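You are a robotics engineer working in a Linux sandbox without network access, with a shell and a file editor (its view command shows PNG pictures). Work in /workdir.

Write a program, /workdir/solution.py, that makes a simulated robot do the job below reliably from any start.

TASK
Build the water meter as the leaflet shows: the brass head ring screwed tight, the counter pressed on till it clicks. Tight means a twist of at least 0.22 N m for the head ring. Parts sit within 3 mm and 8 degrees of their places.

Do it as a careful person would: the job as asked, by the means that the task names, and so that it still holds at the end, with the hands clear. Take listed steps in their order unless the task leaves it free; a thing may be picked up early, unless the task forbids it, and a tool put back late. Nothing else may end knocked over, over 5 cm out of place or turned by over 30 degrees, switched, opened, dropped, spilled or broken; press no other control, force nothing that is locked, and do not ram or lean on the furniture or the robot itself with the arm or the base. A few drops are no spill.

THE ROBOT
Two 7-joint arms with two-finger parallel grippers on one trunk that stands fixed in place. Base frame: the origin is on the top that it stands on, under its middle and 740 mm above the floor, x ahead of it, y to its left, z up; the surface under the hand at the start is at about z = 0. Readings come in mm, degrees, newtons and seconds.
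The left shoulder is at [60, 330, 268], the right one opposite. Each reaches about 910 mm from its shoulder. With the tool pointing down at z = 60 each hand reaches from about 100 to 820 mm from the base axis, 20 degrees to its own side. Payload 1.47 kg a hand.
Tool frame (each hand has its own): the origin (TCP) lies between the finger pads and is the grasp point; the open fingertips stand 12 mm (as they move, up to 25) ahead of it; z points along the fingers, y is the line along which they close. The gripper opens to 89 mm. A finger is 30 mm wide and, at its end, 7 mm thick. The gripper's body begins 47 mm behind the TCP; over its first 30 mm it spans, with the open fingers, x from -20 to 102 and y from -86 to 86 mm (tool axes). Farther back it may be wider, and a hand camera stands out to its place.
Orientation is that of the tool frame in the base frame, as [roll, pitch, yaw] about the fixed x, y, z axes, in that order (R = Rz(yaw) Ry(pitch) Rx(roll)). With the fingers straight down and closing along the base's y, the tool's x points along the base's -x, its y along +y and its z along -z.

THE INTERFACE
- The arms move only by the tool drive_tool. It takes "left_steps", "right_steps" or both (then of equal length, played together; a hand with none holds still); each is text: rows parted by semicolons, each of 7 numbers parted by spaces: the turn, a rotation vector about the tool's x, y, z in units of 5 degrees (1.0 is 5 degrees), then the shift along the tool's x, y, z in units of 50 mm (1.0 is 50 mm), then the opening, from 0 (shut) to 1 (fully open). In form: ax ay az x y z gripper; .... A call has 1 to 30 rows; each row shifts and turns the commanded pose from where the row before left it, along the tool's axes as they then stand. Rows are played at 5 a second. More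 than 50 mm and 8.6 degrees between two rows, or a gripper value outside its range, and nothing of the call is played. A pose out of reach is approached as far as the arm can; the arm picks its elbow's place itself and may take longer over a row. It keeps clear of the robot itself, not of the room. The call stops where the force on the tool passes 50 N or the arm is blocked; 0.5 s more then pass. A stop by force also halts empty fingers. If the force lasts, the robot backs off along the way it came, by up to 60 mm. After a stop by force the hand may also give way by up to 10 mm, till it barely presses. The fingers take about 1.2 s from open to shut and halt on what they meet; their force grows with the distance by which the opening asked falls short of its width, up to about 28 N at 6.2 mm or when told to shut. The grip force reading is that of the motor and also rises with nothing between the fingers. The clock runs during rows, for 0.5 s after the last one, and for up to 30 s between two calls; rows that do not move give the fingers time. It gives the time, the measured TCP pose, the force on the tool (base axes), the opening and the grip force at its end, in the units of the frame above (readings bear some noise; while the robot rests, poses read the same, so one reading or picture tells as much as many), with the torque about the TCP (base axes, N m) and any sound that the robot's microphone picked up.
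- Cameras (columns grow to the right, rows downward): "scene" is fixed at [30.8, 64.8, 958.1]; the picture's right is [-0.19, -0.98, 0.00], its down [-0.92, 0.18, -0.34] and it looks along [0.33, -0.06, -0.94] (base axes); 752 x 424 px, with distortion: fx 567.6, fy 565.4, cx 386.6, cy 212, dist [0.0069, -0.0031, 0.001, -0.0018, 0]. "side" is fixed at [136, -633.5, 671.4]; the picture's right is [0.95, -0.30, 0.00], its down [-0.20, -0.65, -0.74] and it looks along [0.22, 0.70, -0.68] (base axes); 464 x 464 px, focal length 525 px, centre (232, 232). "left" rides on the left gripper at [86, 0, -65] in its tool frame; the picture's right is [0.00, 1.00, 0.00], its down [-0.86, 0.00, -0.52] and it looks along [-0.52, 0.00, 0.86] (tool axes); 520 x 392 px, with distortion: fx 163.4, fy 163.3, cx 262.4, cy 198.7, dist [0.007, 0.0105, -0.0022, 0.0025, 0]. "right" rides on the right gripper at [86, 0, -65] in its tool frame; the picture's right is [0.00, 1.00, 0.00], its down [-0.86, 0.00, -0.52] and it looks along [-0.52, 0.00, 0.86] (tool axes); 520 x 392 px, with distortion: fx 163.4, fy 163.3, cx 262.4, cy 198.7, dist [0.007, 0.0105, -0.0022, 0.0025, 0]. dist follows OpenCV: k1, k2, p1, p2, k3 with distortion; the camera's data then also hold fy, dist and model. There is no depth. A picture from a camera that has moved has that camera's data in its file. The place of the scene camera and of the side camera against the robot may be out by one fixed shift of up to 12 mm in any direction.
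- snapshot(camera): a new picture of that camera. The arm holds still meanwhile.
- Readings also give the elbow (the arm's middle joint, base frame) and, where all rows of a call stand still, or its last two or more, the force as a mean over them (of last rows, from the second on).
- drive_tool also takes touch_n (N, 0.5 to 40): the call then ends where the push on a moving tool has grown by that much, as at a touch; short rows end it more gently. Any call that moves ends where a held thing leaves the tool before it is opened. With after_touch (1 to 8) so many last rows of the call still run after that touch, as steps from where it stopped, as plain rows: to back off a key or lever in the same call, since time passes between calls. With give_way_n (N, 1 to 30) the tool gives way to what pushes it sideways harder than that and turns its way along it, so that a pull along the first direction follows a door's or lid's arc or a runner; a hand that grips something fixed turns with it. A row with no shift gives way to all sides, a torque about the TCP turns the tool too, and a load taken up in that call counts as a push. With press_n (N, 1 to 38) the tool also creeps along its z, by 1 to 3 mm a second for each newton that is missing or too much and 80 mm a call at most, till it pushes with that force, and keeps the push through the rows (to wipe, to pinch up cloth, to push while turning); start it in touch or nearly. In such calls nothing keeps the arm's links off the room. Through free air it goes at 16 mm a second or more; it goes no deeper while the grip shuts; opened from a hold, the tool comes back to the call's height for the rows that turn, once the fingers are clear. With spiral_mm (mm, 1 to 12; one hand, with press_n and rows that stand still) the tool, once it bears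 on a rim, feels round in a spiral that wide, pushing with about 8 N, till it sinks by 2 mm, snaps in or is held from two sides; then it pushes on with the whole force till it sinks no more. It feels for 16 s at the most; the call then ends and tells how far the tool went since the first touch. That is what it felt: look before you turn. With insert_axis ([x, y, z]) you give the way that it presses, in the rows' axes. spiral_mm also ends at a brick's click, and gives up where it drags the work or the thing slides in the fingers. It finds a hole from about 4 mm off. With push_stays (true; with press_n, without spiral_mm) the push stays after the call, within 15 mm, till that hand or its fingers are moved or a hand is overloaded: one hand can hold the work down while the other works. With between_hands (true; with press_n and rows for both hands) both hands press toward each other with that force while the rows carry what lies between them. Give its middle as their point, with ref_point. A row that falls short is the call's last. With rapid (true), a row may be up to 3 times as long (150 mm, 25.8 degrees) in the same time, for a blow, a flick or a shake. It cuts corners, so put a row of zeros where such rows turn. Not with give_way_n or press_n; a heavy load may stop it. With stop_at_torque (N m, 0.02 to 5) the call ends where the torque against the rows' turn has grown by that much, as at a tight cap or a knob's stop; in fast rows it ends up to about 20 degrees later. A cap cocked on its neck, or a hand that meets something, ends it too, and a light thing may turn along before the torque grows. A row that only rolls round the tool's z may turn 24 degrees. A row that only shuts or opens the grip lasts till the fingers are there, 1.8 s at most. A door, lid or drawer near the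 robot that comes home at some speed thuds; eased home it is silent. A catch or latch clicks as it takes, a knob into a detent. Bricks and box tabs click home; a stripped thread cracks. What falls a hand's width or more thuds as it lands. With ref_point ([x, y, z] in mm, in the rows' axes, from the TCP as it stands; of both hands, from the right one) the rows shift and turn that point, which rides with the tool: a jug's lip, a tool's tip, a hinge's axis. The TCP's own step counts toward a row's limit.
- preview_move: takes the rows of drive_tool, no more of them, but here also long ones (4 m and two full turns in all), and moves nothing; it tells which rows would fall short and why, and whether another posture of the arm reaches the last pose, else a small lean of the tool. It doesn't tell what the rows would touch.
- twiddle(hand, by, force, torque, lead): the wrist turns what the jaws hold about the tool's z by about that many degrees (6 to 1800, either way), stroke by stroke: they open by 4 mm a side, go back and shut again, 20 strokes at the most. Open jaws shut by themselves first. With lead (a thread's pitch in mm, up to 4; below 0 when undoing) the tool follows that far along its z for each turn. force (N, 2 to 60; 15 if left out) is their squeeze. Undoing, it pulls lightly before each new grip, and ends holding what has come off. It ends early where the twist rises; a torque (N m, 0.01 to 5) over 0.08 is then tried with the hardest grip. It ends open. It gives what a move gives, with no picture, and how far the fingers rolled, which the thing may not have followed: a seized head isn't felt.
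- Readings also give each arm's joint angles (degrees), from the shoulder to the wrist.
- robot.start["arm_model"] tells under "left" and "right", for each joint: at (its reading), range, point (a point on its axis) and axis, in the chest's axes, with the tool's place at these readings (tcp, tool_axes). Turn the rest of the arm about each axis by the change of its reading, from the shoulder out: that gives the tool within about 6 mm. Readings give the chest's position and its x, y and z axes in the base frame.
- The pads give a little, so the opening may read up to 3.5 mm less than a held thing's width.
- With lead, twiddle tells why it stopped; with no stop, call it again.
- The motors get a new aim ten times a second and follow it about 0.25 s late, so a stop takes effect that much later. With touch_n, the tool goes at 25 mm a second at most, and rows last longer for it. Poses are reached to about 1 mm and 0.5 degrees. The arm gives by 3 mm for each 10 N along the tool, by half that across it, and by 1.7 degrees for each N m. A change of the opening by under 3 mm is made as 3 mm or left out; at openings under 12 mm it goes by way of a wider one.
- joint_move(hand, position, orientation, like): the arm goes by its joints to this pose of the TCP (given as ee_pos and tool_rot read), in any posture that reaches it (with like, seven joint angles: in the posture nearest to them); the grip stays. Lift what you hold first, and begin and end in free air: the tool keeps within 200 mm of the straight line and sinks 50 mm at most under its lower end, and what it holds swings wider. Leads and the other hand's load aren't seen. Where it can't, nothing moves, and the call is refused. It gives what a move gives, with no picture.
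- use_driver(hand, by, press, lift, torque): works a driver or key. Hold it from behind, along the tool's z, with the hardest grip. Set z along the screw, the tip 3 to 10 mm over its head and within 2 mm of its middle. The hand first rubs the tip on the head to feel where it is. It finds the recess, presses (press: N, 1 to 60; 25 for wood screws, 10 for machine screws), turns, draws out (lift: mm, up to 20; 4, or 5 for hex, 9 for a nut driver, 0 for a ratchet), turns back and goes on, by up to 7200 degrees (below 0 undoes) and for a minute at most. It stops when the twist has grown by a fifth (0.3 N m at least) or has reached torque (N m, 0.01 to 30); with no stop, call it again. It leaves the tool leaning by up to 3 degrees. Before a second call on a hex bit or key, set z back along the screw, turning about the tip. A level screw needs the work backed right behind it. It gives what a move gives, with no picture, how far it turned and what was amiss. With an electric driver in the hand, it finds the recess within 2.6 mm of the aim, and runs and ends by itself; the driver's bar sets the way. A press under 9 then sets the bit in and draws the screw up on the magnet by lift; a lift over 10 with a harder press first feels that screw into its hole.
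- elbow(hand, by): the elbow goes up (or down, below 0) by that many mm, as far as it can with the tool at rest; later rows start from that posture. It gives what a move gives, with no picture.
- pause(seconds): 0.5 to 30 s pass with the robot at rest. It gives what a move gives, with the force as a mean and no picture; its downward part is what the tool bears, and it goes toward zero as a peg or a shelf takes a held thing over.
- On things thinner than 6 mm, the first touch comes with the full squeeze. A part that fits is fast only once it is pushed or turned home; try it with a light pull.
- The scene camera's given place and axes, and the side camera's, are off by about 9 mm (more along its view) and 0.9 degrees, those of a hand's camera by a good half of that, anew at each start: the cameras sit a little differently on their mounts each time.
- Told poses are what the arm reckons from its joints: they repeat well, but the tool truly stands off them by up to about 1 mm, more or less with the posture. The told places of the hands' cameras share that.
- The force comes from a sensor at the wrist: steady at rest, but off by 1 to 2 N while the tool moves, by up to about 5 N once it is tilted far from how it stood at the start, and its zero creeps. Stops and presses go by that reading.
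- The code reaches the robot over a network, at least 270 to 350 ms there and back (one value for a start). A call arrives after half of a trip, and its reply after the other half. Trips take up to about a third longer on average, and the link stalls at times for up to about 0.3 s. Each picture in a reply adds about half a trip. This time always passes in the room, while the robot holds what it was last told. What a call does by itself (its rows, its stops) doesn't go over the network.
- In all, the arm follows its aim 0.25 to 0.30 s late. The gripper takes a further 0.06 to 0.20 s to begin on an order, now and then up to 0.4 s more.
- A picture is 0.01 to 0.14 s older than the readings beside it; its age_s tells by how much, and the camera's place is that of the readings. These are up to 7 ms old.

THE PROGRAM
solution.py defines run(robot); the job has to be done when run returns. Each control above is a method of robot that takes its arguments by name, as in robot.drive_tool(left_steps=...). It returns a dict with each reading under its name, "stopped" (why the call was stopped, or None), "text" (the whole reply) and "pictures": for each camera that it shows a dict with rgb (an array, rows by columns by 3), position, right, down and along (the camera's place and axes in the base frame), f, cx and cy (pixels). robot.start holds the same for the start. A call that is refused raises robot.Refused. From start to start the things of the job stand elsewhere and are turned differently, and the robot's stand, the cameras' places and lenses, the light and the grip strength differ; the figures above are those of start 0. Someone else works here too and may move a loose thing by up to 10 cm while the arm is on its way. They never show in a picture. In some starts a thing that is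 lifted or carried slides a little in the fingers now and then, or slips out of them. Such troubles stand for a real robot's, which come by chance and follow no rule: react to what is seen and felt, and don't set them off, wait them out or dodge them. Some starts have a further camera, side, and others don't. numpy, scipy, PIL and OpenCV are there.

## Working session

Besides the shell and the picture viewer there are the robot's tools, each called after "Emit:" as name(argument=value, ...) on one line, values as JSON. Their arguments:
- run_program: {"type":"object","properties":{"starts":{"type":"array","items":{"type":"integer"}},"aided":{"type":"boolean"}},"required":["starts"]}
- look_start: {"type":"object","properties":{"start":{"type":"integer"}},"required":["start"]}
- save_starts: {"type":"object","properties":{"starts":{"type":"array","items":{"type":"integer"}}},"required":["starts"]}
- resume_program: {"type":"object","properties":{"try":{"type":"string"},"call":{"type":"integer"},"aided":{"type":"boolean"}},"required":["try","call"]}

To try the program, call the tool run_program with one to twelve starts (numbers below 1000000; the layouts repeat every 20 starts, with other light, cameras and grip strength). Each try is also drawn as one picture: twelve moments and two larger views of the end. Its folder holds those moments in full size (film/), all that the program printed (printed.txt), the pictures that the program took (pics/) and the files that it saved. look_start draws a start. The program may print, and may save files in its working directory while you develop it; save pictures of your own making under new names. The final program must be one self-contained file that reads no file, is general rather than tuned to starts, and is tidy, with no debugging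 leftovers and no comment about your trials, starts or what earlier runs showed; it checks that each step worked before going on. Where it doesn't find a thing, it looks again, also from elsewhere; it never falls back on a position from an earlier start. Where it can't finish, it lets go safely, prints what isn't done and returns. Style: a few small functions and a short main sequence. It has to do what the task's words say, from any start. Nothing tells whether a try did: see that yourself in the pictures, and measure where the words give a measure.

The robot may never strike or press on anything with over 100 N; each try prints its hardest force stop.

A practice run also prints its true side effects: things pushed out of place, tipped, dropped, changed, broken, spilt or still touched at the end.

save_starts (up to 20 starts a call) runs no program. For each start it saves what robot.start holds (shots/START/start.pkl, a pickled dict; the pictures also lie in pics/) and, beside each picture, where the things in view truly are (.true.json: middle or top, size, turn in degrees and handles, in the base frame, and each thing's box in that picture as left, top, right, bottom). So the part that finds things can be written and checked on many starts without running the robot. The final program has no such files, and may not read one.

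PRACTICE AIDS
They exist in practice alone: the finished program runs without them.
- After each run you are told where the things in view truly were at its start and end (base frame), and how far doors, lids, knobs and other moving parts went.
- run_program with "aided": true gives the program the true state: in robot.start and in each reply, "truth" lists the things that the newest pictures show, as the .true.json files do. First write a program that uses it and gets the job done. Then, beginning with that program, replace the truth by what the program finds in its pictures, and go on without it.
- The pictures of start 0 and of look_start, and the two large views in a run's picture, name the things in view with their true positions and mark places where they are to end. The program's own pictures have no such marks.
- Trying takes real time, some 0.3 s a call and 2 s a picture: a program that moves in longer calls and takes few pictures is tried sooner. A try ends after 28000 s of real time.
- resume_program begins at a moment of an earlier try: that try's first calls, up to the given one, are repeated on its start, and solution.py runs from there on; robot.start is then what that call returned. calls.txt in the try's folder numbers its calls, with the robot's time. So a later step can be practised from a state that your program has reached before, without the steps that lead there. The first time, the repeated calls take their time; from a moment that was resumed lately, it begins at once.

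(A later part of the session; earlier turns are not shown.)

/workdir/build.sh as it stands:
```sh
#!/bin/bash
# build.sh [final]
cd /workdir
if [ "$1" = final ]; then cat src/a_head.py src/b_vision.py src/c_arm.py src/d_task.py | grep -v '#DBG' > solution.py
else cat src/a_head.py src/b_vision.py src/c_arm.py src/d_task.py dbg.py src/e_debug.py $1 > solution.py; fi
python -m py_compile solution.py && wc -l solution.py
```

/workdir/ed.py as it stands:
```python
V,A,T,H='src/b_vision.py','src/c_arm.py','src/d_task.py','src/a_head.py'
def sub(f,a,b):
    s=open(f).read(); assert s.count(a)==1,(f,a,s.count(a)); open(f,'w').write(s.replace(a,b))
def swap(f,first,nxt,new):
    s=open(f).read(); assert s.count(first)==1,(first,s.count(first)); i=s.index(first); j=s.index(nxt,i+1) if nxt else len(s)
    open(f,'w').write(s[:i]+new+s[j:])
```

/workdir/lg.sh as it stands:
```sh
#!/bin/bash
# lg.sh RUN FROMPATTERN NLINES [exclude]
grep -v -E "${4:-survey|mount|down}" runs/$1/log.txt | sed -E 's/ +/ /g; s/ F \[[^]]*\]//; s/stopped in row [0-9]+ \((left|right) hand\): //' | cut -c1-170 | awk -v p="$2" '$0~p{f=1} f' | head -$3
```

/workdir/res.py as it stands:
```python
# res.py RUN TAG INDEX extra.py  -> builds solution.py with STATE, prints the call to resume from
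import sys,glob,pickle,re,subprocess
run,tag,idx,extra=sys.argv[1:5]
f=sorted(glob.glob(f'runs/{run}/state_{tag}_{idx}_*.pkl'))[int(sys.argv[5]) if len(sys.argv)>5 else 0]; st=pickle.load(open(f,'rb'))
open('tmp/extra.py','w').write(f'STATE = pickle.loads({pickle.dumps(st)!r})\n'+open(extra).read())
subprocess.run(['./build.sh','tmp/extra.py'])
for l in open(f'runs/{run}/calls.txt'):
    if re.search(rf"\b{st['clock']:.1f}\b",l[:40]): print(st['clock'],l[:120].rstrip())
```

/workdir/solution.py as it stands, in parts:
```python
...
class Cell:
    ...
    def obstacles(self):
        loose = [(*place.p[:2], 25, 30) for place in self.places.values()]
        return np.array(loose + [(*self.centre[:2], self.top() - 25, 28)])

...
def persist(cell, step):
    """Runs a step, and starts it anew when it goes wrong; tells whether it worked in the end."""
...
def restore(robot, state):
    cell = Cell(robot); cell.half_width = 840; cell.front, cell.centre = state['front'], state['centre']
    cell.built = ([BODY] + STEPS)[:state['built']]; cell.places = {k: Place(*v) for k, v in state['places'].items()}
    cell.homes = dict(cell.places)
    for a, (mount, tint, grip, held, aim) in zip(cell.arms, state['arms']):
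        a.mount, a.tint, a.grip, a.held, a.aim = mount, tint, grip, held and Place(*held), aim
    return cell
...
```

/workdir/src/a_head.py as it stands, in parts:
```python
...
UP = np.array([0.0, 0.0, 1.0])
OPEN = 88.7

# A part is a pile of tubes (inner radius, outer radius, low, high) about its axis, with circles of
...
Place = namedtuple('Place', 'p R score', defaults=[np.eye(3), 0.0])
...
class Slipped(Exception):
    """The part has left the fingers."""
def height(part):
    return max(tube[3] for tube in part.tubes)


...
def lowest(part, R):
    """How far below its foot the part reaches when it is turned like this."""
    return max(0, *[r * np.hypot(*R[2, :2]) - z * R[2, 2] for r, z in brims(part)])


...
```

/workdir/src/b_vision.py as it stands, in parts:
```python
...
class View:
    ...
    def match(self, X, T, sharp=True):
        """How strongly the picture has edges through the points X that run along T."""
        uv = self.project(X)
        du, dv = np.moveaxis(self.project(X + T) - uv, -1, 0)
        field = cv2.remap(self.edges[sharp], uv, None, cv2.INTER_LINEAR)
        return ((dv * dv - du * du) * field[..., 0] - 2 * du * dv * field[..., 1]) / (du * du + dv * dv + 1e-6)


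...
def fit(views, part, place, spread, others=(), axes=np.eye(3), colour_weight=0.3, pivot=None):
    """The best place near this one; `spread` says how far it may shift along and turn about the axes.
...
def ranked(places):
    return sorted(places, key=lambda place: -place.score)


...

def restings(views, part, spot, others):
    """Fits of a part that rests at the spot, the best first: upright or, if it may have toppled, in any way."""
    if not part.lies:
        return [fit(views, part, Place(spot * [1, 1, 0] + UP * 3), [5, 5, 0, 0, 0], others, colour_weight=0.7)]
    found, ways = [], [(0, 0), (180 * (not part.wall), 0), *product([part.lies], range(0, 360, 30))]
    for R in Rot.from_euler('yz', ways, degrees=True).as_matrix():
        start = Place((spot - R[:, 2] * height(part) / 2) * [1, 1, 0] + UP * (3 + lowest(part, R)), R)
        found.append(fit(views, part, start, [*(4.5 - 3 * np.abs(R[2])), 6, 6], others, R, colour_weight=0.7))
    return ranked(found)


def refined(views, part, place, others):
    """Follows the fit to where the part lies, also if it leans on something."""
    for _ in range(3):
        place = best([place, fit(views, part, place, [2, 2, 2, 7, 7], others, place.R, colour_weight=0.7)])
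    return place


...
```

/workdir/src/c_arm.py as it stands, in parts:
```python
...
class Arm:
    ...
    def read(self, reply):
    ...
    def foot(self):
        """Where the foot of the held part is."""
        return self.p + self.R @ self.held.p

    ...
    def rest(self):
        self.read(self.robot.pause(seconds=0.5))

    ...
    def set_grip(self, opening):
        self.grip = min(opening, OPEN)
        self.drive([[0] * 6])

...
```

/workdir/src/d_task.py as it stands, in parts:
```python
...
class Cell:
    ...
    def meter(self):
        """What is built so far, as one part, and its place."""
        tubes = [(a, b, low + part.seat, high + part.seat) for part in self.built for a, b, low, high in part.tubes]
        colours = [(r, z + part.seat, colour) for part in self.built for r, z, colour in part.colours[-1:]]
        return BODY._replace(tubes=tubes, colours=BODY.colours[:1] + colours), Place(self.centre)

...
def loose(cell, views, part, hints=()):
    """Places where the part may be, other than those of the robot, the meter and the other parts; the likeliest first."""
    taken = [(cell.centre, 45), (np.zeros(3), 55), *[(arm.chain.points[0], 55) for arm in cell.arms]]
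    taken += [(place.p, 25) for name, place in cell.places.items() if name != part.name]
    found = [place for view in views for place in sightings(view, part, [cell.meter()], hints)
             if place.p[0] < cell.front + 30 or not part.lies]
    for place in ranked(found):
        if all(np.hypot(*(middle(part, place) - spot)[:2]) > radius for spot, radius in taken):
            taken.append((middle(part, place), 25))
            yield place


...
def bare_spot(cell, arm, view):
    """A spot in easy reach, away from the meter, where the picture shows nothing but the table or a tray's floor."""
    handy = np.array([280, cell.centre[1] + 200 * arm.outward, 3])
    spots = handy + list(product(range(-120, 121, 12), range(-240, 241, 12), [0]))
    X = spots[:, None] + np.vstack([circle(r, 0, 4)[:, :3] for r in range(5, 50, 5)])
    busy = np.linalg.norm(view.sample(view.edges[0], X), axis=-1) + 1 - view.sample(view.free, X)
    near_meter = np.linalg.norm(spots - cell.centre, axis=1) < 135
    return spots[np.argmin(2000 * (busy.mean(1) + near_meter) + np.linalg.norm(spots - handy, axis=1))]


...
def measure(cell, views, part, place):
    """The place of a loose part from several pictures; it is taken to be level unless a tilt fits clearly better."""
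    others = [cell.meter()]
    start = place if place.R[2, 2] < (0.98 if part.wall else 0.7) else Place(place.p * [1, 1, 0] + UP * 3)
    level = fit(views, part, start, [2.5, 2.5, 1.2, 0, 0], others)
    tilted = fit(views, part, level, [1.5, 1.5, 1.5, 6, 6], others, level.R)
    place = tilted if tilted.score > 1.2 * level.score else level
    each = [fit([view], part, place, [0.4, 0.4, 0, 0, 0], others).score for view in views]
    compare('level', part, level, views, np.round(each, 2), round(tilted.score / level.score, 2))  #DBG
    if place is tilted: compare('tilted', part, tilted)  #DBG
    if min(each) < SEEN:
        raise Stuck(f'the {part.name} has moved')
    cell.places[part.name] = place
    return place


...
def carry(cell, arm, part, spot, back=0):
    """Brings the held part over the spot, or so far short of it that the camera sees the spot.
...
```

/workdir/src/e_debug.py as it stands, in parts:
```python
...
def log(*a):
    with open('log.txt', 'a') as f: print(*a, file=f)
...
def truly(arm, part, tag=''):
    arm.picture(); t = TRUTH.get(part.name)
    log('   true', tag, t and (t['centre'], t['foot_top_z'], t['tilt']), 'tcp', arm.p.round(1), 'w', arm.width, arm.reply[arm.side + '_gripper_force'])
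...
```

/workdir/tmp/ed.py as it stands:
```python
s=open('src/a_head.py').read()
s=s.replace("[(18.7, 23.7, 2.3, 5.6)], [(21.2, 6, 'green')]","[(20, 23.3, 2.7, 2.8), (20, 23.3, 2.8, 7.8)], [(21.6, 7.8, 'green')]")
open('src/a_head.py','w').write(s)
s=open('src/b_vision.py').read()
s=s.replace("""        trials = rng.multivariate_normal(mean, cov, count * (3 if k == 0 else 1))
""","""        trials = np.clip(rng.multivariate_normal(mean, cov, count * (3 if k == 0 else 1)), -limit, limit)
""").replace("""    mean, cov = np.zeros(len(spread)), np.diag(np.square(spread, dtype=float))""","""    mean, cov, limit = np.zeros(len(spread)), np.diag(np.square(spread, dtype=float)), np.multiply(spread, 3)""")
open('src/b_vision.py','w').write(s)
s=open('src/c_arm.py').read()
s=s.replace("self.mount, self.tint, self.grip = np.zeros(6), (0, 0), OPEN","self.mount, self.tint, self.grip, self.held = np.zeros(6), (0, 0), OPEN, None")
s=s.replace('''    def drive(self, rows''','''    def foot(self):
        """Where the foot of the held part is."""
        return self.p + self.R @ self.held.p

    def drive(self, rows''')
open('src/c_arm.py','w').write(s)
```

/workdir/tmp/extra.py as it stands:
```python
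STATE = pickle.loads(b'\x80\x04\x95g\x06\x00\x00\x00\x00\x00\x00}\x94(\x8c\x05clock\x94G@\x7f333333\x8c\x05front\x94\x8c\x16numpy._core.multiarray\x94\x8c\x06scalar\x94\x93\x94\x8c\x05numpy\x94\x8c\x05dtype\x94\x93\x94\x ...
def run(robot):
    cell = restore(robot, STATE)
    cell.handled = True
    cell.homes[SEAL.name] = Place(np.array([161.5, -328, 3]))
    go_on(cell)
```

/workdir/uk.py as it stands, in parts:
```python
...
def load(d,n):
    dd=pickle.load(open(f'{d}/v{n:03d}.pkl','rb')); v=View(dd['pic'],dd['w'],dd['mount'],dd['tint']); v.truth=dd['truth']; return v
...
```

View /workdir/tmp/a.png

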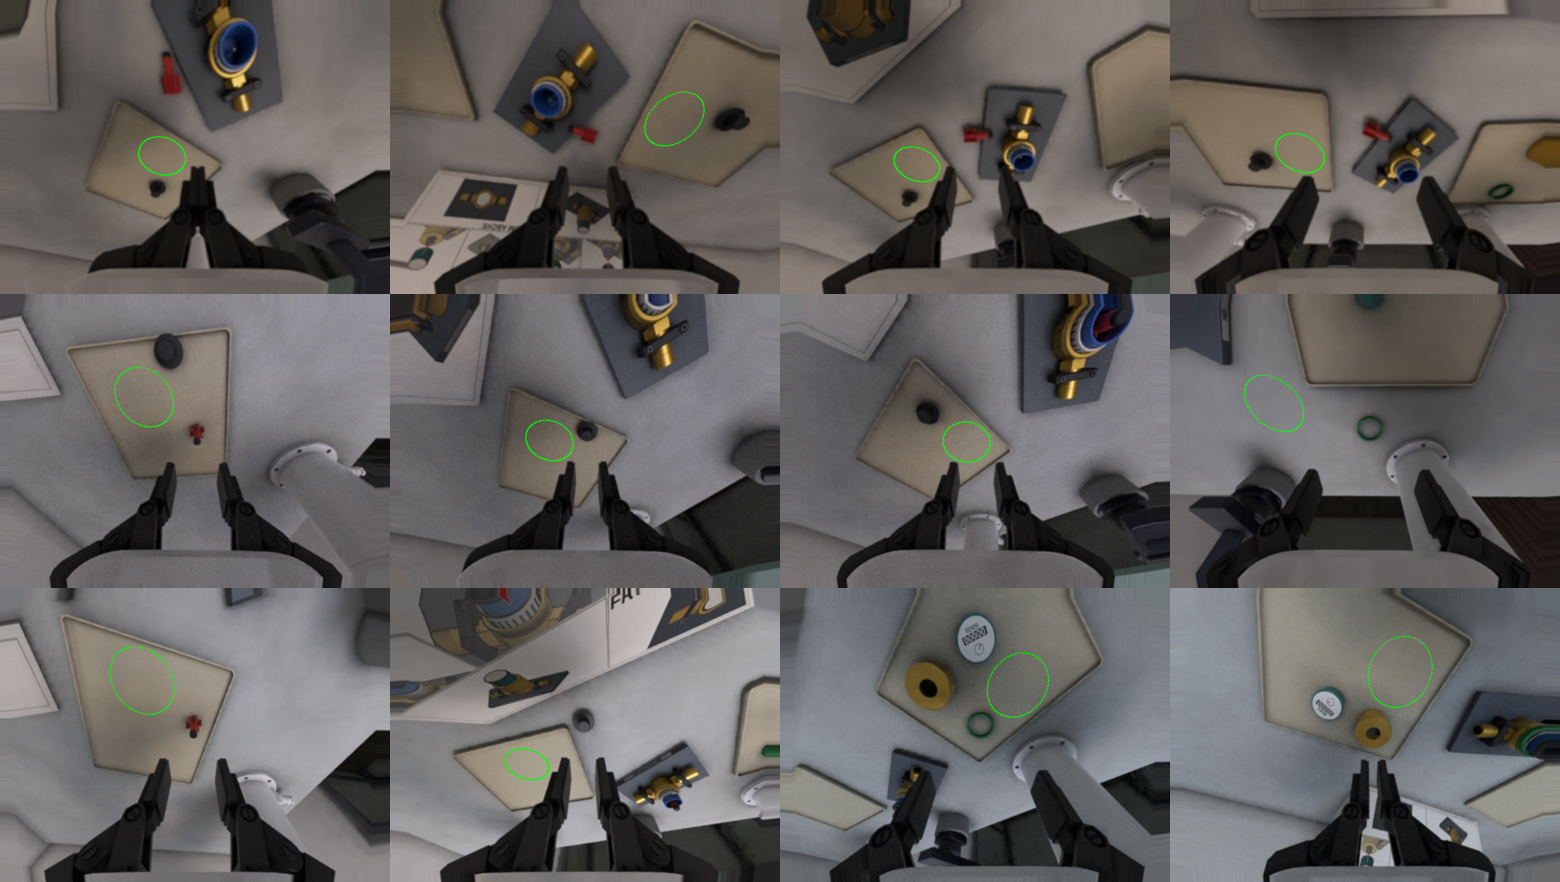

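```bash
cd /workdir; cat > e1.py <<'E'
from ed import *
sub(T,'''    near_meter = np.linalg.norm(spots - cell.centre, axis=1) < 135
    return spots[np.argmin(2000 * (busy.mean(1) + near_meter) + np.linalg.norm(spots - handy, axis=1))]
''','''    crowded = (np.linalg.norm(spots - cell.centre, axis=1) < 135) + 0.03 * (cdist(spots, cell.obstacles()[:, :3]) < 85).sum(1)
    return spots[np.argmin(2000 * (busy.mean(1) + crowded) + np.linalg.norm(spots - handy, axis=1))]
''')
E
python e1.py; cat > x1.py <<'E'
def run(robot):
    cell = restore(robot, STATE)
    cell.handled = True
    persist(cell, build)
E
python res.py 076_start114 build 2 x1.py 1;  cp solution.py tmp/s1.py; python res.py 076_start114 build 2 x1.py 2
```

```text
1284 solution.py
254.9 143 254.9 s drive_tool
1284 solution.py
407.8 230 407.8 s drive_tool
```

Emit:
resume_program(try="076_start114", call=230, aided=true)

```text
start 114: the program ran to its end; ended at 578 s after 93 calls; force stops 0; side effects: none; picture: runs/077_start114/film.png
truly, at the start (base frame, mm): water meter body middle [283.0, -121.0, 22.0], turned 146.0 degrees; strainer basket middle [49.0, 81.0, 17.0], turned 10.0 degrees; measuring chamber middle [265.0, 44.0, 26.0], turned -172.0 degrees; impeller middle [230.0, 210.0, 29.0], turned -90.0 degrees; chamber cover middle [272.0, 141.0, 18.0], turned -115.0 degrees; sealing ring middle [184.0, -364.0, 9.0], turned -118.0 degrees; head ring middle [298.0, -381.0, 22.0], turned 166.0 degrees; counter middle [314.0, -463.0, 17.0], turned -61.0 degrees; meter insert tray middle [296.0, 128.0, 6.0], turned -96.0 degrees; water meter leaflet middle [565.0, -146.0, 133.0], turned -89.0 degrees; meter head tray middle [243.0, -370.0, 6.0], turned -88.0 degrees
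truly, at the end (base frame, mm): water meter body middle [283.0, -121.0, 22.0], turned 146.0 degrees; strainer basket middle [283.0, -122.0, 37.0], turned -110.0 degrees; measuring chamber middle [284.0, -122.0, 43.0], turned -163.0 degrees; impeller middle [283.0, -122.0, 50.0], turned -69.0 degrees; chamber cover middle [272.0, 141.0, 18.0], turned -115.0 degrees; sealing ring middle [184.0, -364.0, 9.0], turned -118.0 degrees; head ring middle [298.0, -381.0, 22.0], turned 166.0 degrees; counter middle [314.0, -463.0, 17.0], turned -61.0 degrees; meter insert tray middle [297.0, 128.0, 6.0], turned -96.0 degrees; water meter leaflet middle [565.0, -146.0, 133.0], turned -89.0 degrees; meter head tray middle [243.0, -370.0, 6.0], turned -88.0 degrees
```

```bash
cd /workdir; ./lg.sh 077_start114 "build" 40 "survey|mount"; cp tmp/s1.py solution.py
```

```text
== mark build impeller 407.8
v001 find impeller q 0.91 p [335. -86.7 43.9] t 165 err [-0.3 -4.4 4.3] tt 74
v004 rests impeller q 0.75 p [339. -55.1 10.6] t 74 err [-0.1 0.5 -0.2] tt 74 4 [-0.31 -0.91 0.27]
approach left tried 2 trouble 820.0 3820.0 price 486.0 [ 0.13 0.4 -0.91] [ -0. -0. -17.98] room [50.9] [109. 27. -50. 118. 2. 62. -51.] 71.0
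v006 level impeller q 1.06 p [339.1 -55.1 10.8] t 74 err [-0. 0.5 0.1] tt 74 [1.14 0.98] 0.99
 * 453.6 left [331.6 -80.4 42.4] w 40.4 "touch
 * 456.6 left [331.5 -80.4 42.4] w 40.4 "touch
down [ 0.7 -0.7 10.2]
v007 level impeller q 0.92 p [338.8 -55.1 10.9] t 74 err [-0.3 0.5 0.1] tt 74 [1.14 0.98 0.77] 1.0
== mark grip impeller 459.4
 posture [ 11. 19. -17. -1. 17. 5. -16.] 1.0
 posture [ 6. 12. -9. -1. 10. 3. -10.] 1.0
 * 484.8 left [347.9 153.7 38.8] w 13.6 "touch
 * 487.5 left [347.9 153.7 38.8] w 13.6 "touch
 true release ([339.0, 177.0, 29.0], [5.0, 52.0], 0) tcp [347.9 153.8 38.8] w 13.6 28.0
v008 find impeller q 1.28 p [341.2 173.5 -1.1] t 0 err [ 2.2 -3.5 -6.7] tt 0
v011 rests impeller q 1.05 p [339.6 175.7 4.1] t 1 err [ 0.5 -1.1 -1.5] tt 0 4 [-0. 0.01 1. ]
approach left tried 1 trouble 495.0 1278.0 price 45.0 [-0. 0. -1.] [ -0. -0. -24.89] room [92.75] [ 152. 57. -116. 155. 54. 70. -64.] 46.0
v013 level impeller q 1.49 p [339.3 176.3 4.1] t 0 err [ 0.3 -0.7 -1.5] tt 0 [1.46 1.58] 1.01
down [-0.5 -0.1 0. ]
v014 level impeller q 1.50 p [339.3 176.2 4.5] t 0 err [ 0.3 -0.8 -1.1] tt 0 [1.45 1.57 1.51] 1.01
== mark grip impeller 543.0
v015 same impeller q 1.08 p [281.9 -81.3 77.6] t 1 err [-0.2 -0.3 -1. ] tt 1
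v015 slid impeller q 1.08 p [281.9 -81. 77.2] t 1 err [-0.2 -0. -1.4] tt 1
v015 meter body q 1.33 p [ 283.4 -121.9 0. ] t 0 err [ 0.4 -0.9 0. ] tt 0
== mark lower impeller 564.3
 miss 42.4
 * 569.9 left [ 283.1 -122.1 88. ] w 10.8 "touch
 miss -0.3
 miss -0.3
 true release ([283.0, -122.0, 50.0], [26.0, 73.0], 1) tcp [ 283. -122.2 88. ] w 10.8 28.5
v016 seated impeller q 0.50 p [ 282.2 -120.9 23.4] t 0 err [-0.8 1.1 -3.2] tt 1
== mark fasten impeller 577.4
```

Emit:
resume_program(try="076_start114", call=143, aided=true)

```text
start 114: the program ran to its end; ended at 525 s after 152 calls; force stops 0; side effects: none; picture: runs/078_start114/film.png
truly, at the start (base frame, mm): water meter body middle [283.0, -121.0, 22.0], turned 146.0 degrees; strainer basket middle [49.0, 81.0, 17.0], turned 10.0 degrees; measuring chamber middle [265.0, 44.0, 26.0], turned -172.0 degrees; impeller middle [230.0, 210.0, 29.0], turned -90.0 degrees; chamber cover middle [272.0, 141.0, 18.0], turned -115.0 degrees; sealing ring middle [184.0, -364.0, 9.0], turned -118.0 degrees; head ring middle [298.0, -381.0, 22.0], turned 166.0 degrees; counter middle [314.0, -463.0, 17.0], turned -61.0 degrees; meter insert tray middle [296.0, 128.0, 6.0], turned -96.0 degrees; water meter leaflet middle [565.0, -146.0, 133.0], turned -89.0 degrees; meter head tray middle [243.0, -370.0, 6.0], turned -88.0 degrees
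truly, at the end (base frame, mm): water meter body middle [283.0, -121.0, 22.0], turned 146.0 degrees; strainer basket middle [283.0, -122.0, 37.0], turned -109.0 degrees; measuring chamber middle [283.0, -122.0, 43.0], turned -165.0 degrees; impeller middle [283.0, -123.0, 50.0], turned 161.0 degrees; chamber cover middle [272.0, 141.0, 18.0], turned -115.0 degrees; sealing ring middle [184.0, -364.0, 9.0], turned -118.0 degrees; head ring middle [298.0, -381.0, 22.0], turned 166.0 degrees; counter middle [314.0, -463.0, 17.0], turned -61.0 degrees; meter insert tray middle [297.0, 128.0, 6.0], turned -96.0 degrees; water meter leaflet middle [565.0, -146.0, 133.0], turned -89.0 degrees; meter head tray middle [243.0, -370.0, 6.0], turned -88.0 degrees
```

```bash
cd /workdir; cat > t6.py <<'E'
import glob,re,pickle,numpy as np,os
for d in sorted(glob.glob('runs/0[4-7]*')):
    if not os.path.exists(d+'/log.txt'): continue
    L=open(d+'/log.txt').read().split('\n')
    for i,l in enumerate(L):
        m=re.match(r'STUCK the (.*) slipped out',l)
        if m and ('left the tool' in L[i-1] or 'w 0' in L[i-1]):
            for l2 in L[i:i+30]:
                k=re.match(r'v(\d+) find',l2)
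                if k and os.path.exists(f'{d}/v{k[1]}.pkl'):
                    tr=pickle.load(open(f'{d}/v{k[1]}.pkl','rb'))['truth']; t=tr.get(m[1]); b=tr.get('water meter body')
                    tcp=np.array(re.search(r'\[(.*?)\]',L[i-1])[1].split(),float)
                    if t: print(d[5:],m[1],'at',tcp.round(),'->',t['centre'],t['foot_top_z'],t['tilt'],'dist',b and round(np.hypot(*np.subtract(t['centre'],b['centre'])[:2])),'slip dist',b and round(np.hypot(*(tcp-b['centre'])[:2]))); break
E
python t6.py
```

```text
058_start9 chamber cover at [ 237. -132.  128.] -> [181.0, 49.0, 18.0] [5.0, 31.0] 0 dist 224 slip dist 37
059_start11 sealing ring at [ 227. -301.  108.] -> [241.0, -319.0, 9.0] [5.0, 13.0] 0 dist 332 slip dist 316
059_start11 counter at [ 365. -175.  135.] -> [456.0, -178.0, 12.0] [0.0, 24.0] 180 dist 250 slip dist 198
059_start18 sealing ring at [ 232. -284.   61.] -> [210.0, -286.0, 9.0] [5.0, 13.0] 0 dist 217 slip dist 217
061_start25 sealing ring at [ 180. -315.  103.] -> [173.0, -319.0, 9.0] [5.0, 13.0] 0 dist 264 slip dist 258
061_start25 head ring at [ 242. -223.  117.] -> [250.0, -231.0, 22.0] [5.0, 39.0] 0 dist 160 slip dist 153
072_start9 strainer basket at [199. -81. 120.] -> [187.0, -54.0, 22.0] [5.0, 38.0] 0 dist 130 slip dist 101
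072_start9 measuring chamber at [250. -54. 127.] -> [250.0, -52.0, 26.0] [5.0, 46.0] 0 dist 109 slip dist 106
073_start25 head ring at [ 241. -224.   82.] -> [241.0, -225.0, 22.0] [5.0, 39.0] 0 dist 155 slip dist 154
074_start105 sealing ring at [ 176. -312.   40.] -> [160.0, -329.0, 12.0] [5.0, 19.0] 8 dist 278 slip dist 256
074_start105 sealing ring at [ 205. -199.  130.] -> [192.0, -187.0, 15.0] [-5.0, 34.0] 29 dist 137 slip dist 141
074_start109 strainer basket at [210. -50. 121.] -> [194.0, -31.0, 22.0] [5.0, 38.0] 0 dist 146 slip dist 122
074_start11 measuring chamber at [283.  48. 127.] -> [287.0, 55.0, 35.0] [14.0, 55.0] 0 dist 46 slip dist 40
076_start114 impeller at [260. -13. 140.] -> [335.0, -68.0, 10.0] [-11.0, 32.0] 103 dist 74 slip dist 111
076_start115 head ring at [ 394. -229.  123.] -> [388.0, -231.0, 22.0] [5.0, 39.0] 0 dist 204 slip dist 203
076_start118 head ring at [ 302. -279.  102.] -> [299.0, -275.0, 22.0] [5.0, 39.0] 0 dist 231 slip dist 236
```

```bash
cd /workdir; ./lg.sh 074_start11 "chamber slipped" 50; cat x5.py
```

```text
STUCK the measuring chamber slipped out
== mark build measuring chamber 174.6
v011 seated measuring q 0.08 p [293.5 6.5 25.3] t 0 err [ 6.5 -48.5 11.2] tt 0
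v012 find measuring q 1.70 p [284.6 61.4 48.5] t 179 err [-2. 6.2 -7.4] tt 0
 open 0.0 0.06349808063699175
v015 rests measuring q 0.78 p [277.6 78.3 20.5] t 67 err [-1.8 5.6 -6.4] tt 0 4 [ 0.36 -0.85 0.39]
approach left tried 1 trouble 1222.0 3722.0 price 772.0 [-0.17 0.39 -0.91] [ -0. -0. -14.63] room [85.07] [ 82. 4. -35. 134. -7. 66. -16.] 113.0
v017 level measuring q 0.45 p [276.3 76.7 20.2] t 67 err [-3.1 4. -6.7] tt 0 [0.45 0.72] 1.86
v017 tilted measuring q 0.83 p [274.7 73. 15.6] t 61 err [-3. 2.4 -9.2] tt 0
STUCK the measuring chamber has moved
== mark build measuring chamber 217.6
v018 seated measuring q 0.09 p [293.4 6.8 25. ] t 0 err [ 6.4 -48.2 10.9] tt 0
v019 find measuring q 1.66 p [286.8 59.2 48.1] t 163 err [-1.9 10. -6.9] tt 0
 open 0.0 0.03755331385779634
v022 rests measuring q 0.80 p [287.6 52.5 11.1] t 12 err [-0.4 1.8 -3.5] tt 0 4 [-0.05 0.2 0.98]
approach left tried 1 trouble 454.0 1818.0 price 4.0 [-0. -0. -1.] [ -0. -0. -24.63] room [123.9] [ 67. -23. -24. 155. -13. 47. 133.] 23.0
v024 level measuring q 1.10 p [288.5 49.9 6.6] t 0 err [ 1.5 -5.1 -7.5] tt 0 [1.2 1.05] 1.11
v025 level measuring q 1.01 p [288.3 49.4 6.6] t 0 err [ 1.3 -5.6 -7.5] tt 0 [1.17 0.87 0.81] 1.11
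== mark grip measuring chamber 269.0
v026 same measuring q 0.67 p [259.8 -18.3 69.5] t 1 err [-4.2 -5.3 -6.6] tt 0
v026 slid measuring q 1.03 p [262. -16.1 74.2] t 1 err [-1.9 -3.2 -1.9] tt 0
v026 meter body q 1.66 p [291. 8.9 0. ] t 0 err [ 1. -0.1 0. ] tt 0
== mark lower measuring chamber 295.8
 miss 36.4
 * 297.9 left [290.5 9.1 104.7] w 31.2 "touch
 miss 28.5
 * 307.4 left [286.5 6.1 78. ] w 31.2 'it sank and bears again, or is held from two sides
 miss 1.8
 true release ([291.0, 9.0, 47.0], [26.0, 67.0], 0) tcp [286.6 6. 78. ] w 31.2 27.8
v027 seated measuring q 0.46 p [288.2 9.2 18.7] t 0 err [-2.8 0.2 -3.4] tt 0
== mark fasten measuring chamber 314.8
== mark build impeller 314.8
v028 find impeller q 1.11 p [202.8 233.7 3. ] t 0 err [-1.2 -0.3 -2.6] tt 0
approach left tried 6 trouble 932.0 1472.0 price 582.0 [ 0. 0. -1.] [ -0. -0. -24.89] room [95.33] [ 124. 45. -114. 150. -133. -62. 45.] 42.0
v030 level impeller q 1.68 p [204. 233.8 6.1] t 0 err [-0. -0.2 0.5] tt 0 [1.38 1.98] 1.02
v031 level impeller q 1.70 p [204. 233.9 5.8] t 0 err [ 0. -0.1 0.2] tt 0 [1.37 1.98 1.74] 1.02
== mark grip impeller 365.7
v032 same impeller q 1.30 p [278.3 46.6 79.7] t 0 err [0.3 0.5 0.1] tt 0
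v032 slid impeller q 1.30 p [278.2 46.7 79.6] t 0 err [0.3 0.6 0. ] tt 0
v032 meter body q 1.38 p [290.8 9.6 0. ] t 0 err [0.8 0.6 0. ] tt 0
== mark lower impeller 395.8
 miss 42.8
 * 401.2 left [291.2 8.2 89.6] w 10.9 "touch
 miss 1.1
 miss 1.1
 true release ([291.0, 9.0, 50.0], [26.0, 74.0], 0) tcp [291.1 8.1 89.6] w 10.9 28.2
v033 seated impeller q 0.49 p [291.3 12.3 25. ] t 0 err [ 0.3 3.3 -1.6] tt 1
== mark fasten impeller 408.5
== mark build chamber cover 408.5
v034 find chamber c q 1.56 p [327.2 179.6 3. ] t 0 err [-1.8 -0.4 -1.9] tt 0
# scene maker: tips each part over, inverts it, and lets the program right it again
real_grips = grips
def tip_over(cell, arm, part, lean_to=-62):
    R = facing(YAWS, lean_to); spot = cell.places[part.name].p * [1, 1, 0] + UP * 3
    mid = arm.held.p + arm.held.R[:, 2] * height(part) / 2
    down = spot + UP * lowest(part, R[0] @ arm.held.R) - R @ arm.held.p * [0, 0, 1] - R @ mid * [1, 1, 0]
    q, _, price = arm.postures(np.stack([down + UP * 67, down], 1), R)
    arm.travel(q, price, floor=down[0, 2] + 59, tilt=100)
    arm.home_in(arm.p - UP * 90, step=4)
    a = arm.R @ arm.held.R[:, 2]
    release(cell, arm, part)
    return np.degrees(np.arctan2(a[1], a[0]))
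def run(robot):
    global grips
    cell = Cell(robot); set_up(cell, 0)
    for part in STEPS:
        if part is SEAL: continue
        cell.todo = lambda: [part]; cell.handled = False
        try:
            grips = lambda part, place: [(lean, -UP * (tip(part.width) + abs(lean) / 8)) for lean in (25, 18)]
            for k in range(3):
                with suppress(Stuck):
                    arm, view, place = find(cell, part, 0); cell.tried.clear()
                    take(cell, arm, view, part, place); break
                let_go(cell)
            grips = real_grips
            yaw = tip_over(cell, arm, part); log('SCENE', part.name, 'lying', round(yaw))
            arm, view, pl = find(cell, fallen(part), 0)
            if part not in (IMPELLER, COVER) or part is COVER and cell.centre[1] > -18:
                if pl.R[:2, 2] @ [np.cos(np.radians(yaw)), np.sin(np.radians(yaw))] > 0:
                    pl = Place(pl.p + pl.R[:, 2] * height(part), pl.R @ turned([0, 180, 0]), 1)
                global measure
                real_measure, measure = measure, lambda cell, views, part, place: place
                try:
                    cell.tried.clear(); take(cell, arm, view, fallen(part), pl); set_down(cell, arm, fallen(part))
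                finally: measure = real_measure
                log('SCENE', part.name, 'inverted', 0)
            cell.handled = True; cell.tried.clear(); mark('toppled', cell, part)
            for turns in range(3):
                arm, view, place = find(cell, fallen(part), 0)
                if not toppled(place): break
                take(cell, arm, view, fallen(part), place); held = arm.held; set_down(cell, arm, fallen(part))
                log('SCENE', part.name, 'turned', arm.R @ held.R[:, 2])
        except (Stuck, Slipped) as e:
            log('STUCK', e); let_go(cell)
```

```bash
cd /workdir; cat > e1.py <<'E'
from ed import *
swap(V,"def restings","def refined",'''def restings(views, part, spot, others):
    """Fits of a part that rests at the spot, the best first: upright or, if it may have toppled, in any way,
    and also on the meter's plate."""
    if not part.lies:
        return [fit(views, part, Place(spot * [1, 1, 0] + UP * 3), [5, 5, 0, 0, 0], others, colour_weight=0.7)]
    ways = [(0, 0), (180 * (not part.wall), 0), *product([part.lies], range(0, 360, 30))]
    levels, found = [3] + [PLATE for _, meter in others if np.hypot(*(spot - meter.p)[:2]) < 110], []
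    for level, R in product(levels, Rot.from_euler('yz', ways, degrees=True).as_matrix()):
        start = Place((spot - R[:, 2] * height(part) / 2) * [1, 1, 0] + UP * (level + lowest(part, R)), R)
        found.append(fit(views, part, start, [*(4.5 - 3 * np.abs(R[2])), 6, 6], others, R, colour_weight=0.7))
    return ranked(found)


''')
sub(H,"OPEN = 88.7\n","OPEN, PLATE = 88.7, 14\n")
sub(T,"taken = [(cell.centre, 45), (np.zeros(3), 55), *[(arm.chain.points[0], 55) for arm in cell.arms]]",
      "taken = [(cell.centre, 24 + part.width / 2 if part.lies else 45), (np.zeros(3), 55)]\n    taken += [(arm.chain.points[0], 55) for arm in cell.arms]")
sub(T,'''    start = place if place.R[2, 2] < (0.98 if part.wall else 0.7) else Place(place.p * [1, 1, 0] + UP * 3)
    level = fit(views, part, start, [2.5''','''    if place.R[2, 2] > (0.98 if part.wall else 0.7):
        place = Place(place.p * [1, 1, 0] + UP * (3 if place.p[2] < 9.5 else PLATE))
    level = fit(views, part, place, [2.5''')
E
python e1.py; cat > x7.py <<'E'
# scene maker: lets each part fall beside the meter once
real_insert, DROPPED = insert, set()
def insert(cell, arm, part):
    if part.name in DROPPED: return real_insert(cell, arm, part)
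    DROPPED.add(part.name)
    r = np.random.default_rng(int(cell.centre[0]) + len(cell.built))
    carry(cell, arm, part, cell.centre + UP * part.seat, back=r.uniform(25, 65))
    log('SCENE drop', part.name, (arm.foot() - cell.centre).round())
    cell.places[part.name], arm.held = Place(arm.foot() * [1, 1, 0], score=1), None
    arm.set_grip(part.width + 10); arm.rest(); arm.rest()
    truly(arm, part, 'dropped')
    raise Slipped('SCENE')
E
./build.sh x7.py
```

```text
1295 solution.py
```

Emit:
run_program(starts=[0,1,2,3], aided=true)

```text
start 0: the program ran to its end; ended at 2247 s after 1179 calls; force stops 0; side effects: none; picture: runs/079_start0/film.png
truly, at the start (base frame, mm): water meter body middle [340.0, -20.0, 22.0], turned -6.0 degrees; strainer basket middle [168.0, 192.0, 17.0], turned -122.0 degrees; measuring chamber middle [401.0, 205.0, 26.0], turned 39.0 degrees; impeller middle [259.0, 354.0, 24.0], turned 165.0 degrees; chamber cover middle [359.0, 323.0, 18.0], turned 143.0 degrees; sealing ring middle [150.0, -196.0, 4.0], turned -16.0 degrees; head ring middle [335.0, -249.0, 22.0], turned -118.0 degrees; counter middle [327.0, -329.0, 17.0], turned 171.0 degrees; meter insert tray middle [320.0, 220.0, 6.0], turned -90.0 degrees; water meter leaflet middle [607.0, 82.0, 133.0], turned -87.0 degrees; meter head tray middle [362.0, -283.0, 6.0], turned -97.0 degrees
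truly, at the end (base frame, mm): water meter body middle [340.0, -20.0, 22.0], turned -6.0 degrees; strainer basket middle [341.0, -20.0, 36.0], turned -16.0 degrees; measuring chamber middle [341.0, -20.0, 42.0], turned -65.0 degrees; impeller middle [341.0, -19.0, 50.0], turned 159.0 degrees; chamber cover middle [341.0, -20.0, 70.0], turned 100.0 degrees; sealing ring middle [340.0, -20.0, 48.0], turned -141.0 degrees; head ring middle [340.0, -20.0, 54.0], turned -51.0 degrees; counter middle [341.0, -20.0, 83.0], turned -105.0 degrees; meter head tray middle [362.0, -283.0, 6.0], turned -97.0 degrees; meter insert tray middle [320.0, 220.0, 6.0], turned -90.0 degrees
Setback: SCENE.
Setback: the measuring chamber slipped out.
Setback: the impeller slipped out.
Setback: SCENE.
Setback: the fingers met something on the way to the chamber cover.
Setback: the fingers met something on the way to the chamber cover.
Setback: the fingers met something on the way to the chamber cover.
Setback: SCENE.
Setback: the fingers met something on the way to the sealing ring.
Setback: SCENE.
Setback: SCENE.
The meter is built.

start 1: the program ran to its end; ended at 2982 s after 1512 calls; force stops 0; side effects: none; picture: runs/079_start1/film.png
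truly, at the start (base frame, mm): water meter body middle [256.0, 232.0, 22.0], turned 167.0 degrees; strainer basket middle [62.0, 460.0, 17.0], turned -57.0 degrees; measuring chamber middle [290.0, 374.0, 26.0], turned -134.0 degrees; impeller middle [182.0, 406.0, 29.0], turned 47.0 degrees; chamber cover middle [411.0, 353.0, 13.0], turned 132.0 degrees; sealing ring middle [220.0, 9.0, 9.0], turned 20.0 degrees; head ring middle [299.0, -141.0, 22.0], turned 161.0 degrees; counter middle [377.0, -123.0, 17.0], turned 27.0 degrees; water meter leaflet middle [562.0, 254.0, 133.0], turned -93.0 degrees; meter head tray middle [289.0, -55.0, 6.0], turned -81.0 degrees; meter insert tray middle [270.0, 470.0, 6.0], turned -90.0 degrees
truly, at the end (base frame, mm): water meter body middle [256.0, 232.0, 22.0], turned 167.0 degrees; strainer basket middle [256.0, 231.0, 36.0], turned -24.0 degrees; measuring chamber middle [256.0, 231.0, 42.0], turned -77.0 degrees; impeller middle [255.0, 231.0, 50.0], turned 14.0 degrees; chamber cover middle [256.0, 231.0, 70.0], turned -138.0 degrees; sealing ring middle [256.0, 232.0, 48.0], turned 130.0 degrees; head ring middle [256.0, 232.0, 54.0], turned -17.0 degrees; counter middle [256.0, 231.0, 83.0], turned 69.0 degrees; meter insert tray middle [270.0, 470.0, 6.0], turned -90.0 degrees; water meter leaflet middle [582.0, 392.0, 133.0], turned -96.0 degrees
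Setback: the strainer basket has moved.
Setback: SCENE.
Setback: the strainer basket has moved.
Setback: the strainer basket has moved.
Setback: a place is out of reach.
Setback: SCENE.
Setback: SCENE.
Setback: SCENE.
Setback: SCENE.
Setback: the fingers met something on the way to the sealing ring.
Setback: SCENE.
Setback: SCENE.
The meter is built.

start 2: the program ran to its end; ended at 2241 s after 1216 calls; force stops 0; side effects: none; picture: runs/079_start2/film.png
truly, at the start (base frame, mm): water meter body middle [267.0, -64.0, 22.0], turned 94.0 degrees; strainer basket middle [271.0, 210.0, 22.0], turned 70.0 degrees; measuring chamber middle [317.0, 77.0, 26.0], turned -71.0 degrees; impeller middle [91.0, 98.0, 24.0], turned 140.0 degrees; chamber cover middle [409.0, 134.0, 18.0], turned -121.0 degrees; sealing ring middle [271.0, -258.0, 9.0], turned -96.0 degrees; head ring middle [382.0, -360.0, 22.0], turned -116.0 degrees; counter middle [343.0, -245.0, 17.0], turned -22.0 degrees; water meter leaflet middle [578.0, 21.0, 133.0], turned -85.0 degrees; meter insert tray middle [320.0, 170.0, 6.0], turned -90.0 degrees; meter head tray middle [313.0, -318.0, 6.0], turned -96.0 degrees
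truly, at the end (base frame, mm): 
Setback: SCENE.
Setback: SCENE.
Setback: SCENE.
Setback: SCENE.
Setback: the fingers met something on the way to the chamber cover.
Setback: SCENE.
Setback: SCENE.
Setback: SCENE.
The meter is built.

start 3: the program ran to its end; ended at 3001 s after 1593 calls; force stops 0; side effects: none; picture: runs/079_start3/film.png
truly, at the start (base frame, mm): water meter body middle [353.0, -117.0, 22.0], turned -163.0 degrees; strainer basket middle [279.0, 51.0, 22.0], turned -88.0 degrees; measuring chamber middle [340.0, 121.0, 26.0], turned -20.0 degrees; impeller middle [119.0, 46.0, 24.0], turned -71.0 degrees; chamber cover middle [393.0, 5.0, 18.0], turned -138.0 degrees; sealing ring middle [255.0, -316.0, 9.0], turned -55.0 degrees; head ring middle [375.0, -395.0, 22.0], turned -26.0 degrees; counter middle [294.0, -438.0, 17.0], turned -49.0 degrees; meter insert tray middle [325.0, 107.0, 6.0], turned -88.0 degrees; water meter leaflet middle [615.0, -216.0, 133.0], turned -88.0 degrees; meter head tray middle [313.0, -386.0, 6.0], turned -91.0 degrees
truly, at the end (base frame, mm): water meter body middle [353.0, -117.0, 22.0], turned -163.0 degrees; strainer basket middle [353.0, -116.0, 36.0], turned 140.0 degrees; measuring chamber middle [353.0, -116.0, 42.0], turned -97.0 degrees; chamber cover middle [353.0, -116.0, 70.0], turned 144.0 degrees; sealing ring middle [353.0, -116.0, 48.0], turned 142.0 degrees; head ring middle [353.0, -117.0, 54.0], turned -116.0 degrees; counter middle [353.0, -116.0, 83.0], turned 134.0 degrees; meter head tray middle [313.0, -387.0, 6.0], turned -91.0 degrees
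Setback: SCENE.
Setback: SCENE.
Setback: SCENE.
Setback: the impeller slipped out.
Setback: SCENE.
Setback: the fingers met something on the way to the chamber cover.
Setback: the fingers met something on the way to the chamber cover.
Setback: the fingers met something on the way to the chamber cover.
Setback: the chamber cover slipped out.
Setback: SCENE.
Setback: SCENE.
Setback: SCENE.
Setback: the counter slipped out.
The meter is built.
```

View /workdir/runs/079_start2/film.png

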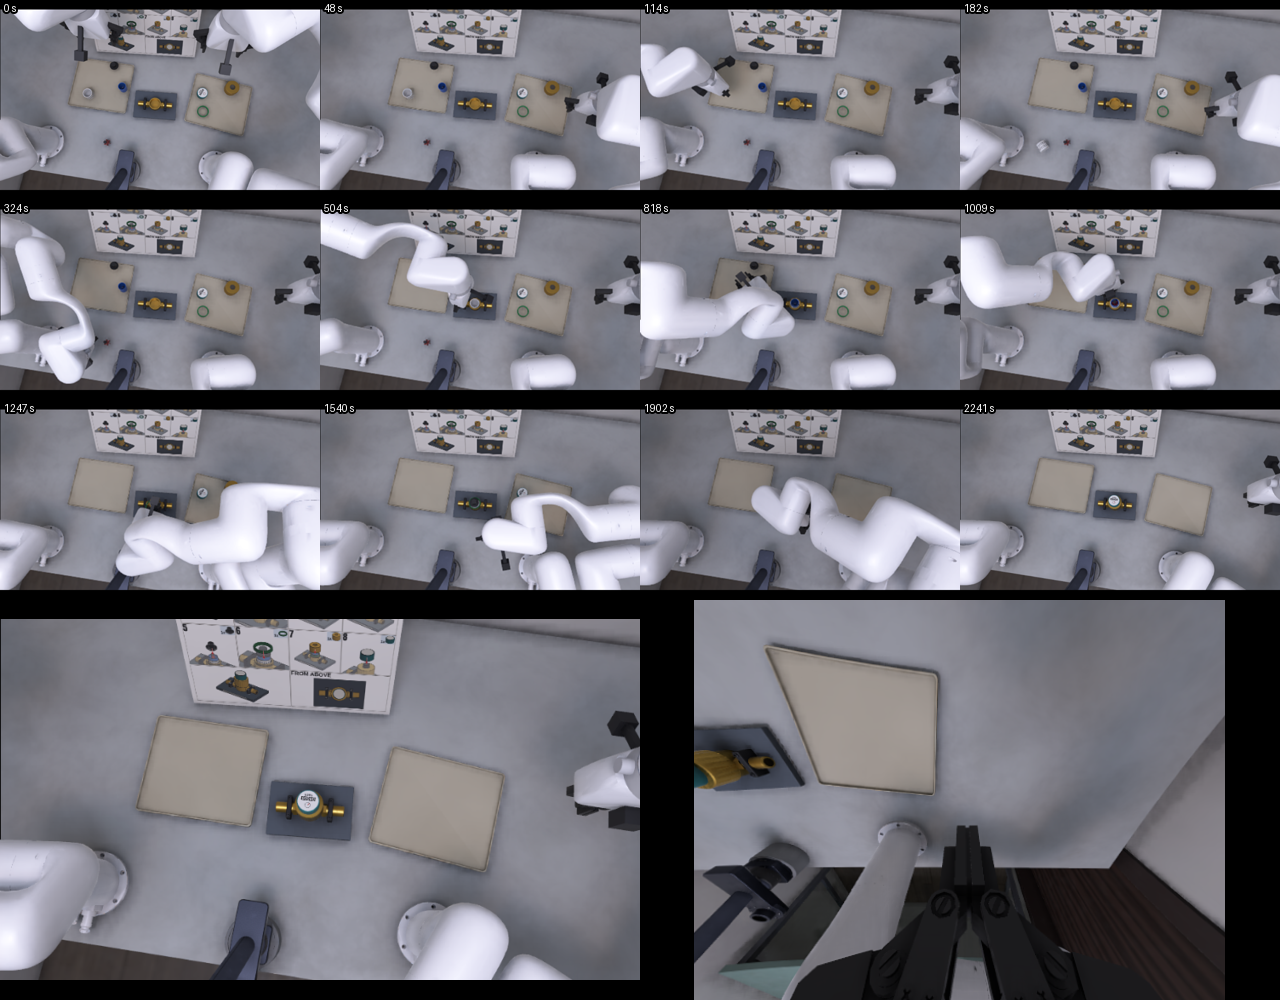

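```bash
cd /workdir; python - <<'E'
import pickle,glob,collections
for s in (1,2):
    c=collections.OrderedDict()
    for f in sorted(glob.glob(f'runs/079_start{s}/v*.pkl')):
        t=pickle.load(open(f,'rb'))['truth'].get('water meter leaflet')
        if t: c.setdefault((tuple(t['centre']),t.get('turn')),[]).append(f[-7:-4])
    print(s,{k:(v[0],v[-1],len(v)) for k,v in c.items()})
E
grep -H -E "true dropped|STUCK" runs/079*/log.txt | sed -E 's/ +/ /g; s/runs\/079_//; s/\/log.txt//; s/ tcp.*//' | grep -v SCENE
```

```text
1 {((562.0, 254.0, 133.0), None): ('004', '015', 8), ((565.0, 256.0, 133.0), None): ('016', '021', 6), ((571.0, 253.0, 133.0), None): ('022', '022', 1), ((496.0, 437.0, 140.0), None): ('023', '023', 1), ((508.0, 448.0, 133.0), None): ('024', '026', 3), ((541.0, 435.0, 133.0), None): ('027', '027', 1), ((561.0, 410.0, 133.0), None): ('028', '041', 14), ((573.0, 398.0, 133.0), None): ('042', '102', 56), ((582.0, 392.0, 133.0), None): ('103', '199', 97)}
2 {((578.0, 21.0, 133.0), None): ('001', '171', 141)}
start0: true dropped ([316.0, -128.0, 17.0], [0.0, 33.0], 180)
start0:STUCK the measuring chamber slipped out
start0:STUCK the impeller slipped out
start0: true dropped ([316.0, 24.0, 27.0], [14.0, 40.0], 0)
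start0:STUCK the fingers met something on the way to the chamber cover
start0:STUCK the fingers met something on the way to the chamber cover
start0:STUCK the fingers met something on the way to the chamber cover
start0: true dropped ([350.0, -67.0, 18.0], [14.0, 22.0], 0)
start0:STUCK the fingers met something on the way to the sealing ring
start0: true dropped ([208.0, -66.0, 28.0], [-6.0, 61.0], 90)
start0: true dropped ([251.0, -146.0, 17.0], [-3.0, 37.0], 16)
start1:STUCK the strainer basket has moved
start1: true dropped ([243.0, 313.0, 17.0], [0.0, 33.0], 180)
start1:STUCK the strainer basket has moved
start1:STUCK the strainer basket has moved
start1:STUCK a place is out of reach
start1: true dropped ([247.0, 286.0, 35.0], [14.0, 55.0], 0)
start1: true dropped ([240.0, 187.0, 38.0], [14.0, 61.0], 0)
start1: true dropped ([209.0, 106.0, 14.0], [-14.0, 42.0], 118)
start1: true dropped ([272.0, 168.0, 17.0], [-6.0, 39.0], 37)
start1:STUCK the fingers met something on the way to the sealing ring
start1: true dropped ([248.0, 110.0, 28.0], [-7.0, 62.0], 90)
start1: true dropped ([182.0, 73.0, 12.0], [0.0, 24.0], 180)
start2: true dropped ([63.0, 186.0, 18.0], [-7.0, 44.0], 90)
start2: true dropped ([291.0, 20.0, 29.0], [9.0, 49.0], 91)
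start2: true dropped ([354.0, -4.0, 10.0], [-6.0, 27.0], 103)
start2: true dropped ([310.0, -29.0, 27.0], [14.0, 40.0], 0)
start2:STUCK the fingers met something on the way to the chamber cover
start2: true dropped ([333.0, -68.0, 14.0], [-1.0, 28.0], 154)
start2: true dropped ([401.0, -135.0, 17.0], [0.0, 34.0], 180)
start2: true dropped ([226.0, -163.0, 21.0], [-5.0, 47.0], 147)
start3: true dropped ([285.0, -42.0, 18.0], [-7.0, 44.0], 90)
start3: true dropped ([214.0, -98.0, 16.0], [-6.0, 37.0], 90)
start3: true dropped ([274.0, -99.0, 24.0], [7.0, 41.0], 106)
start3:STUCK the impeller slipped out
start3: true dropped ([392.0, -31.0, 14.0], [-11.0, 40.0], 116)
start3:STUCK the fingers met something on the way to the chamber cover
start3:STUCK the fingers met something on the way to the chamber cover
start3:STUCK the fingers met something on the way to the chamber cover
start3:STUCK the chamber cover slipped out
start3: true dropped ([361.0, -198.0, 4.0], [0.0, 8.0], 180)
start3: true dropped ([252.0, -209.0, 28.0], [-11.0, 66.0], 90)
start3: true dropped ([357.0, -236.0, 12.0], [0.0, 24.0], 180)
start3:STUCK the counter slipped out
```

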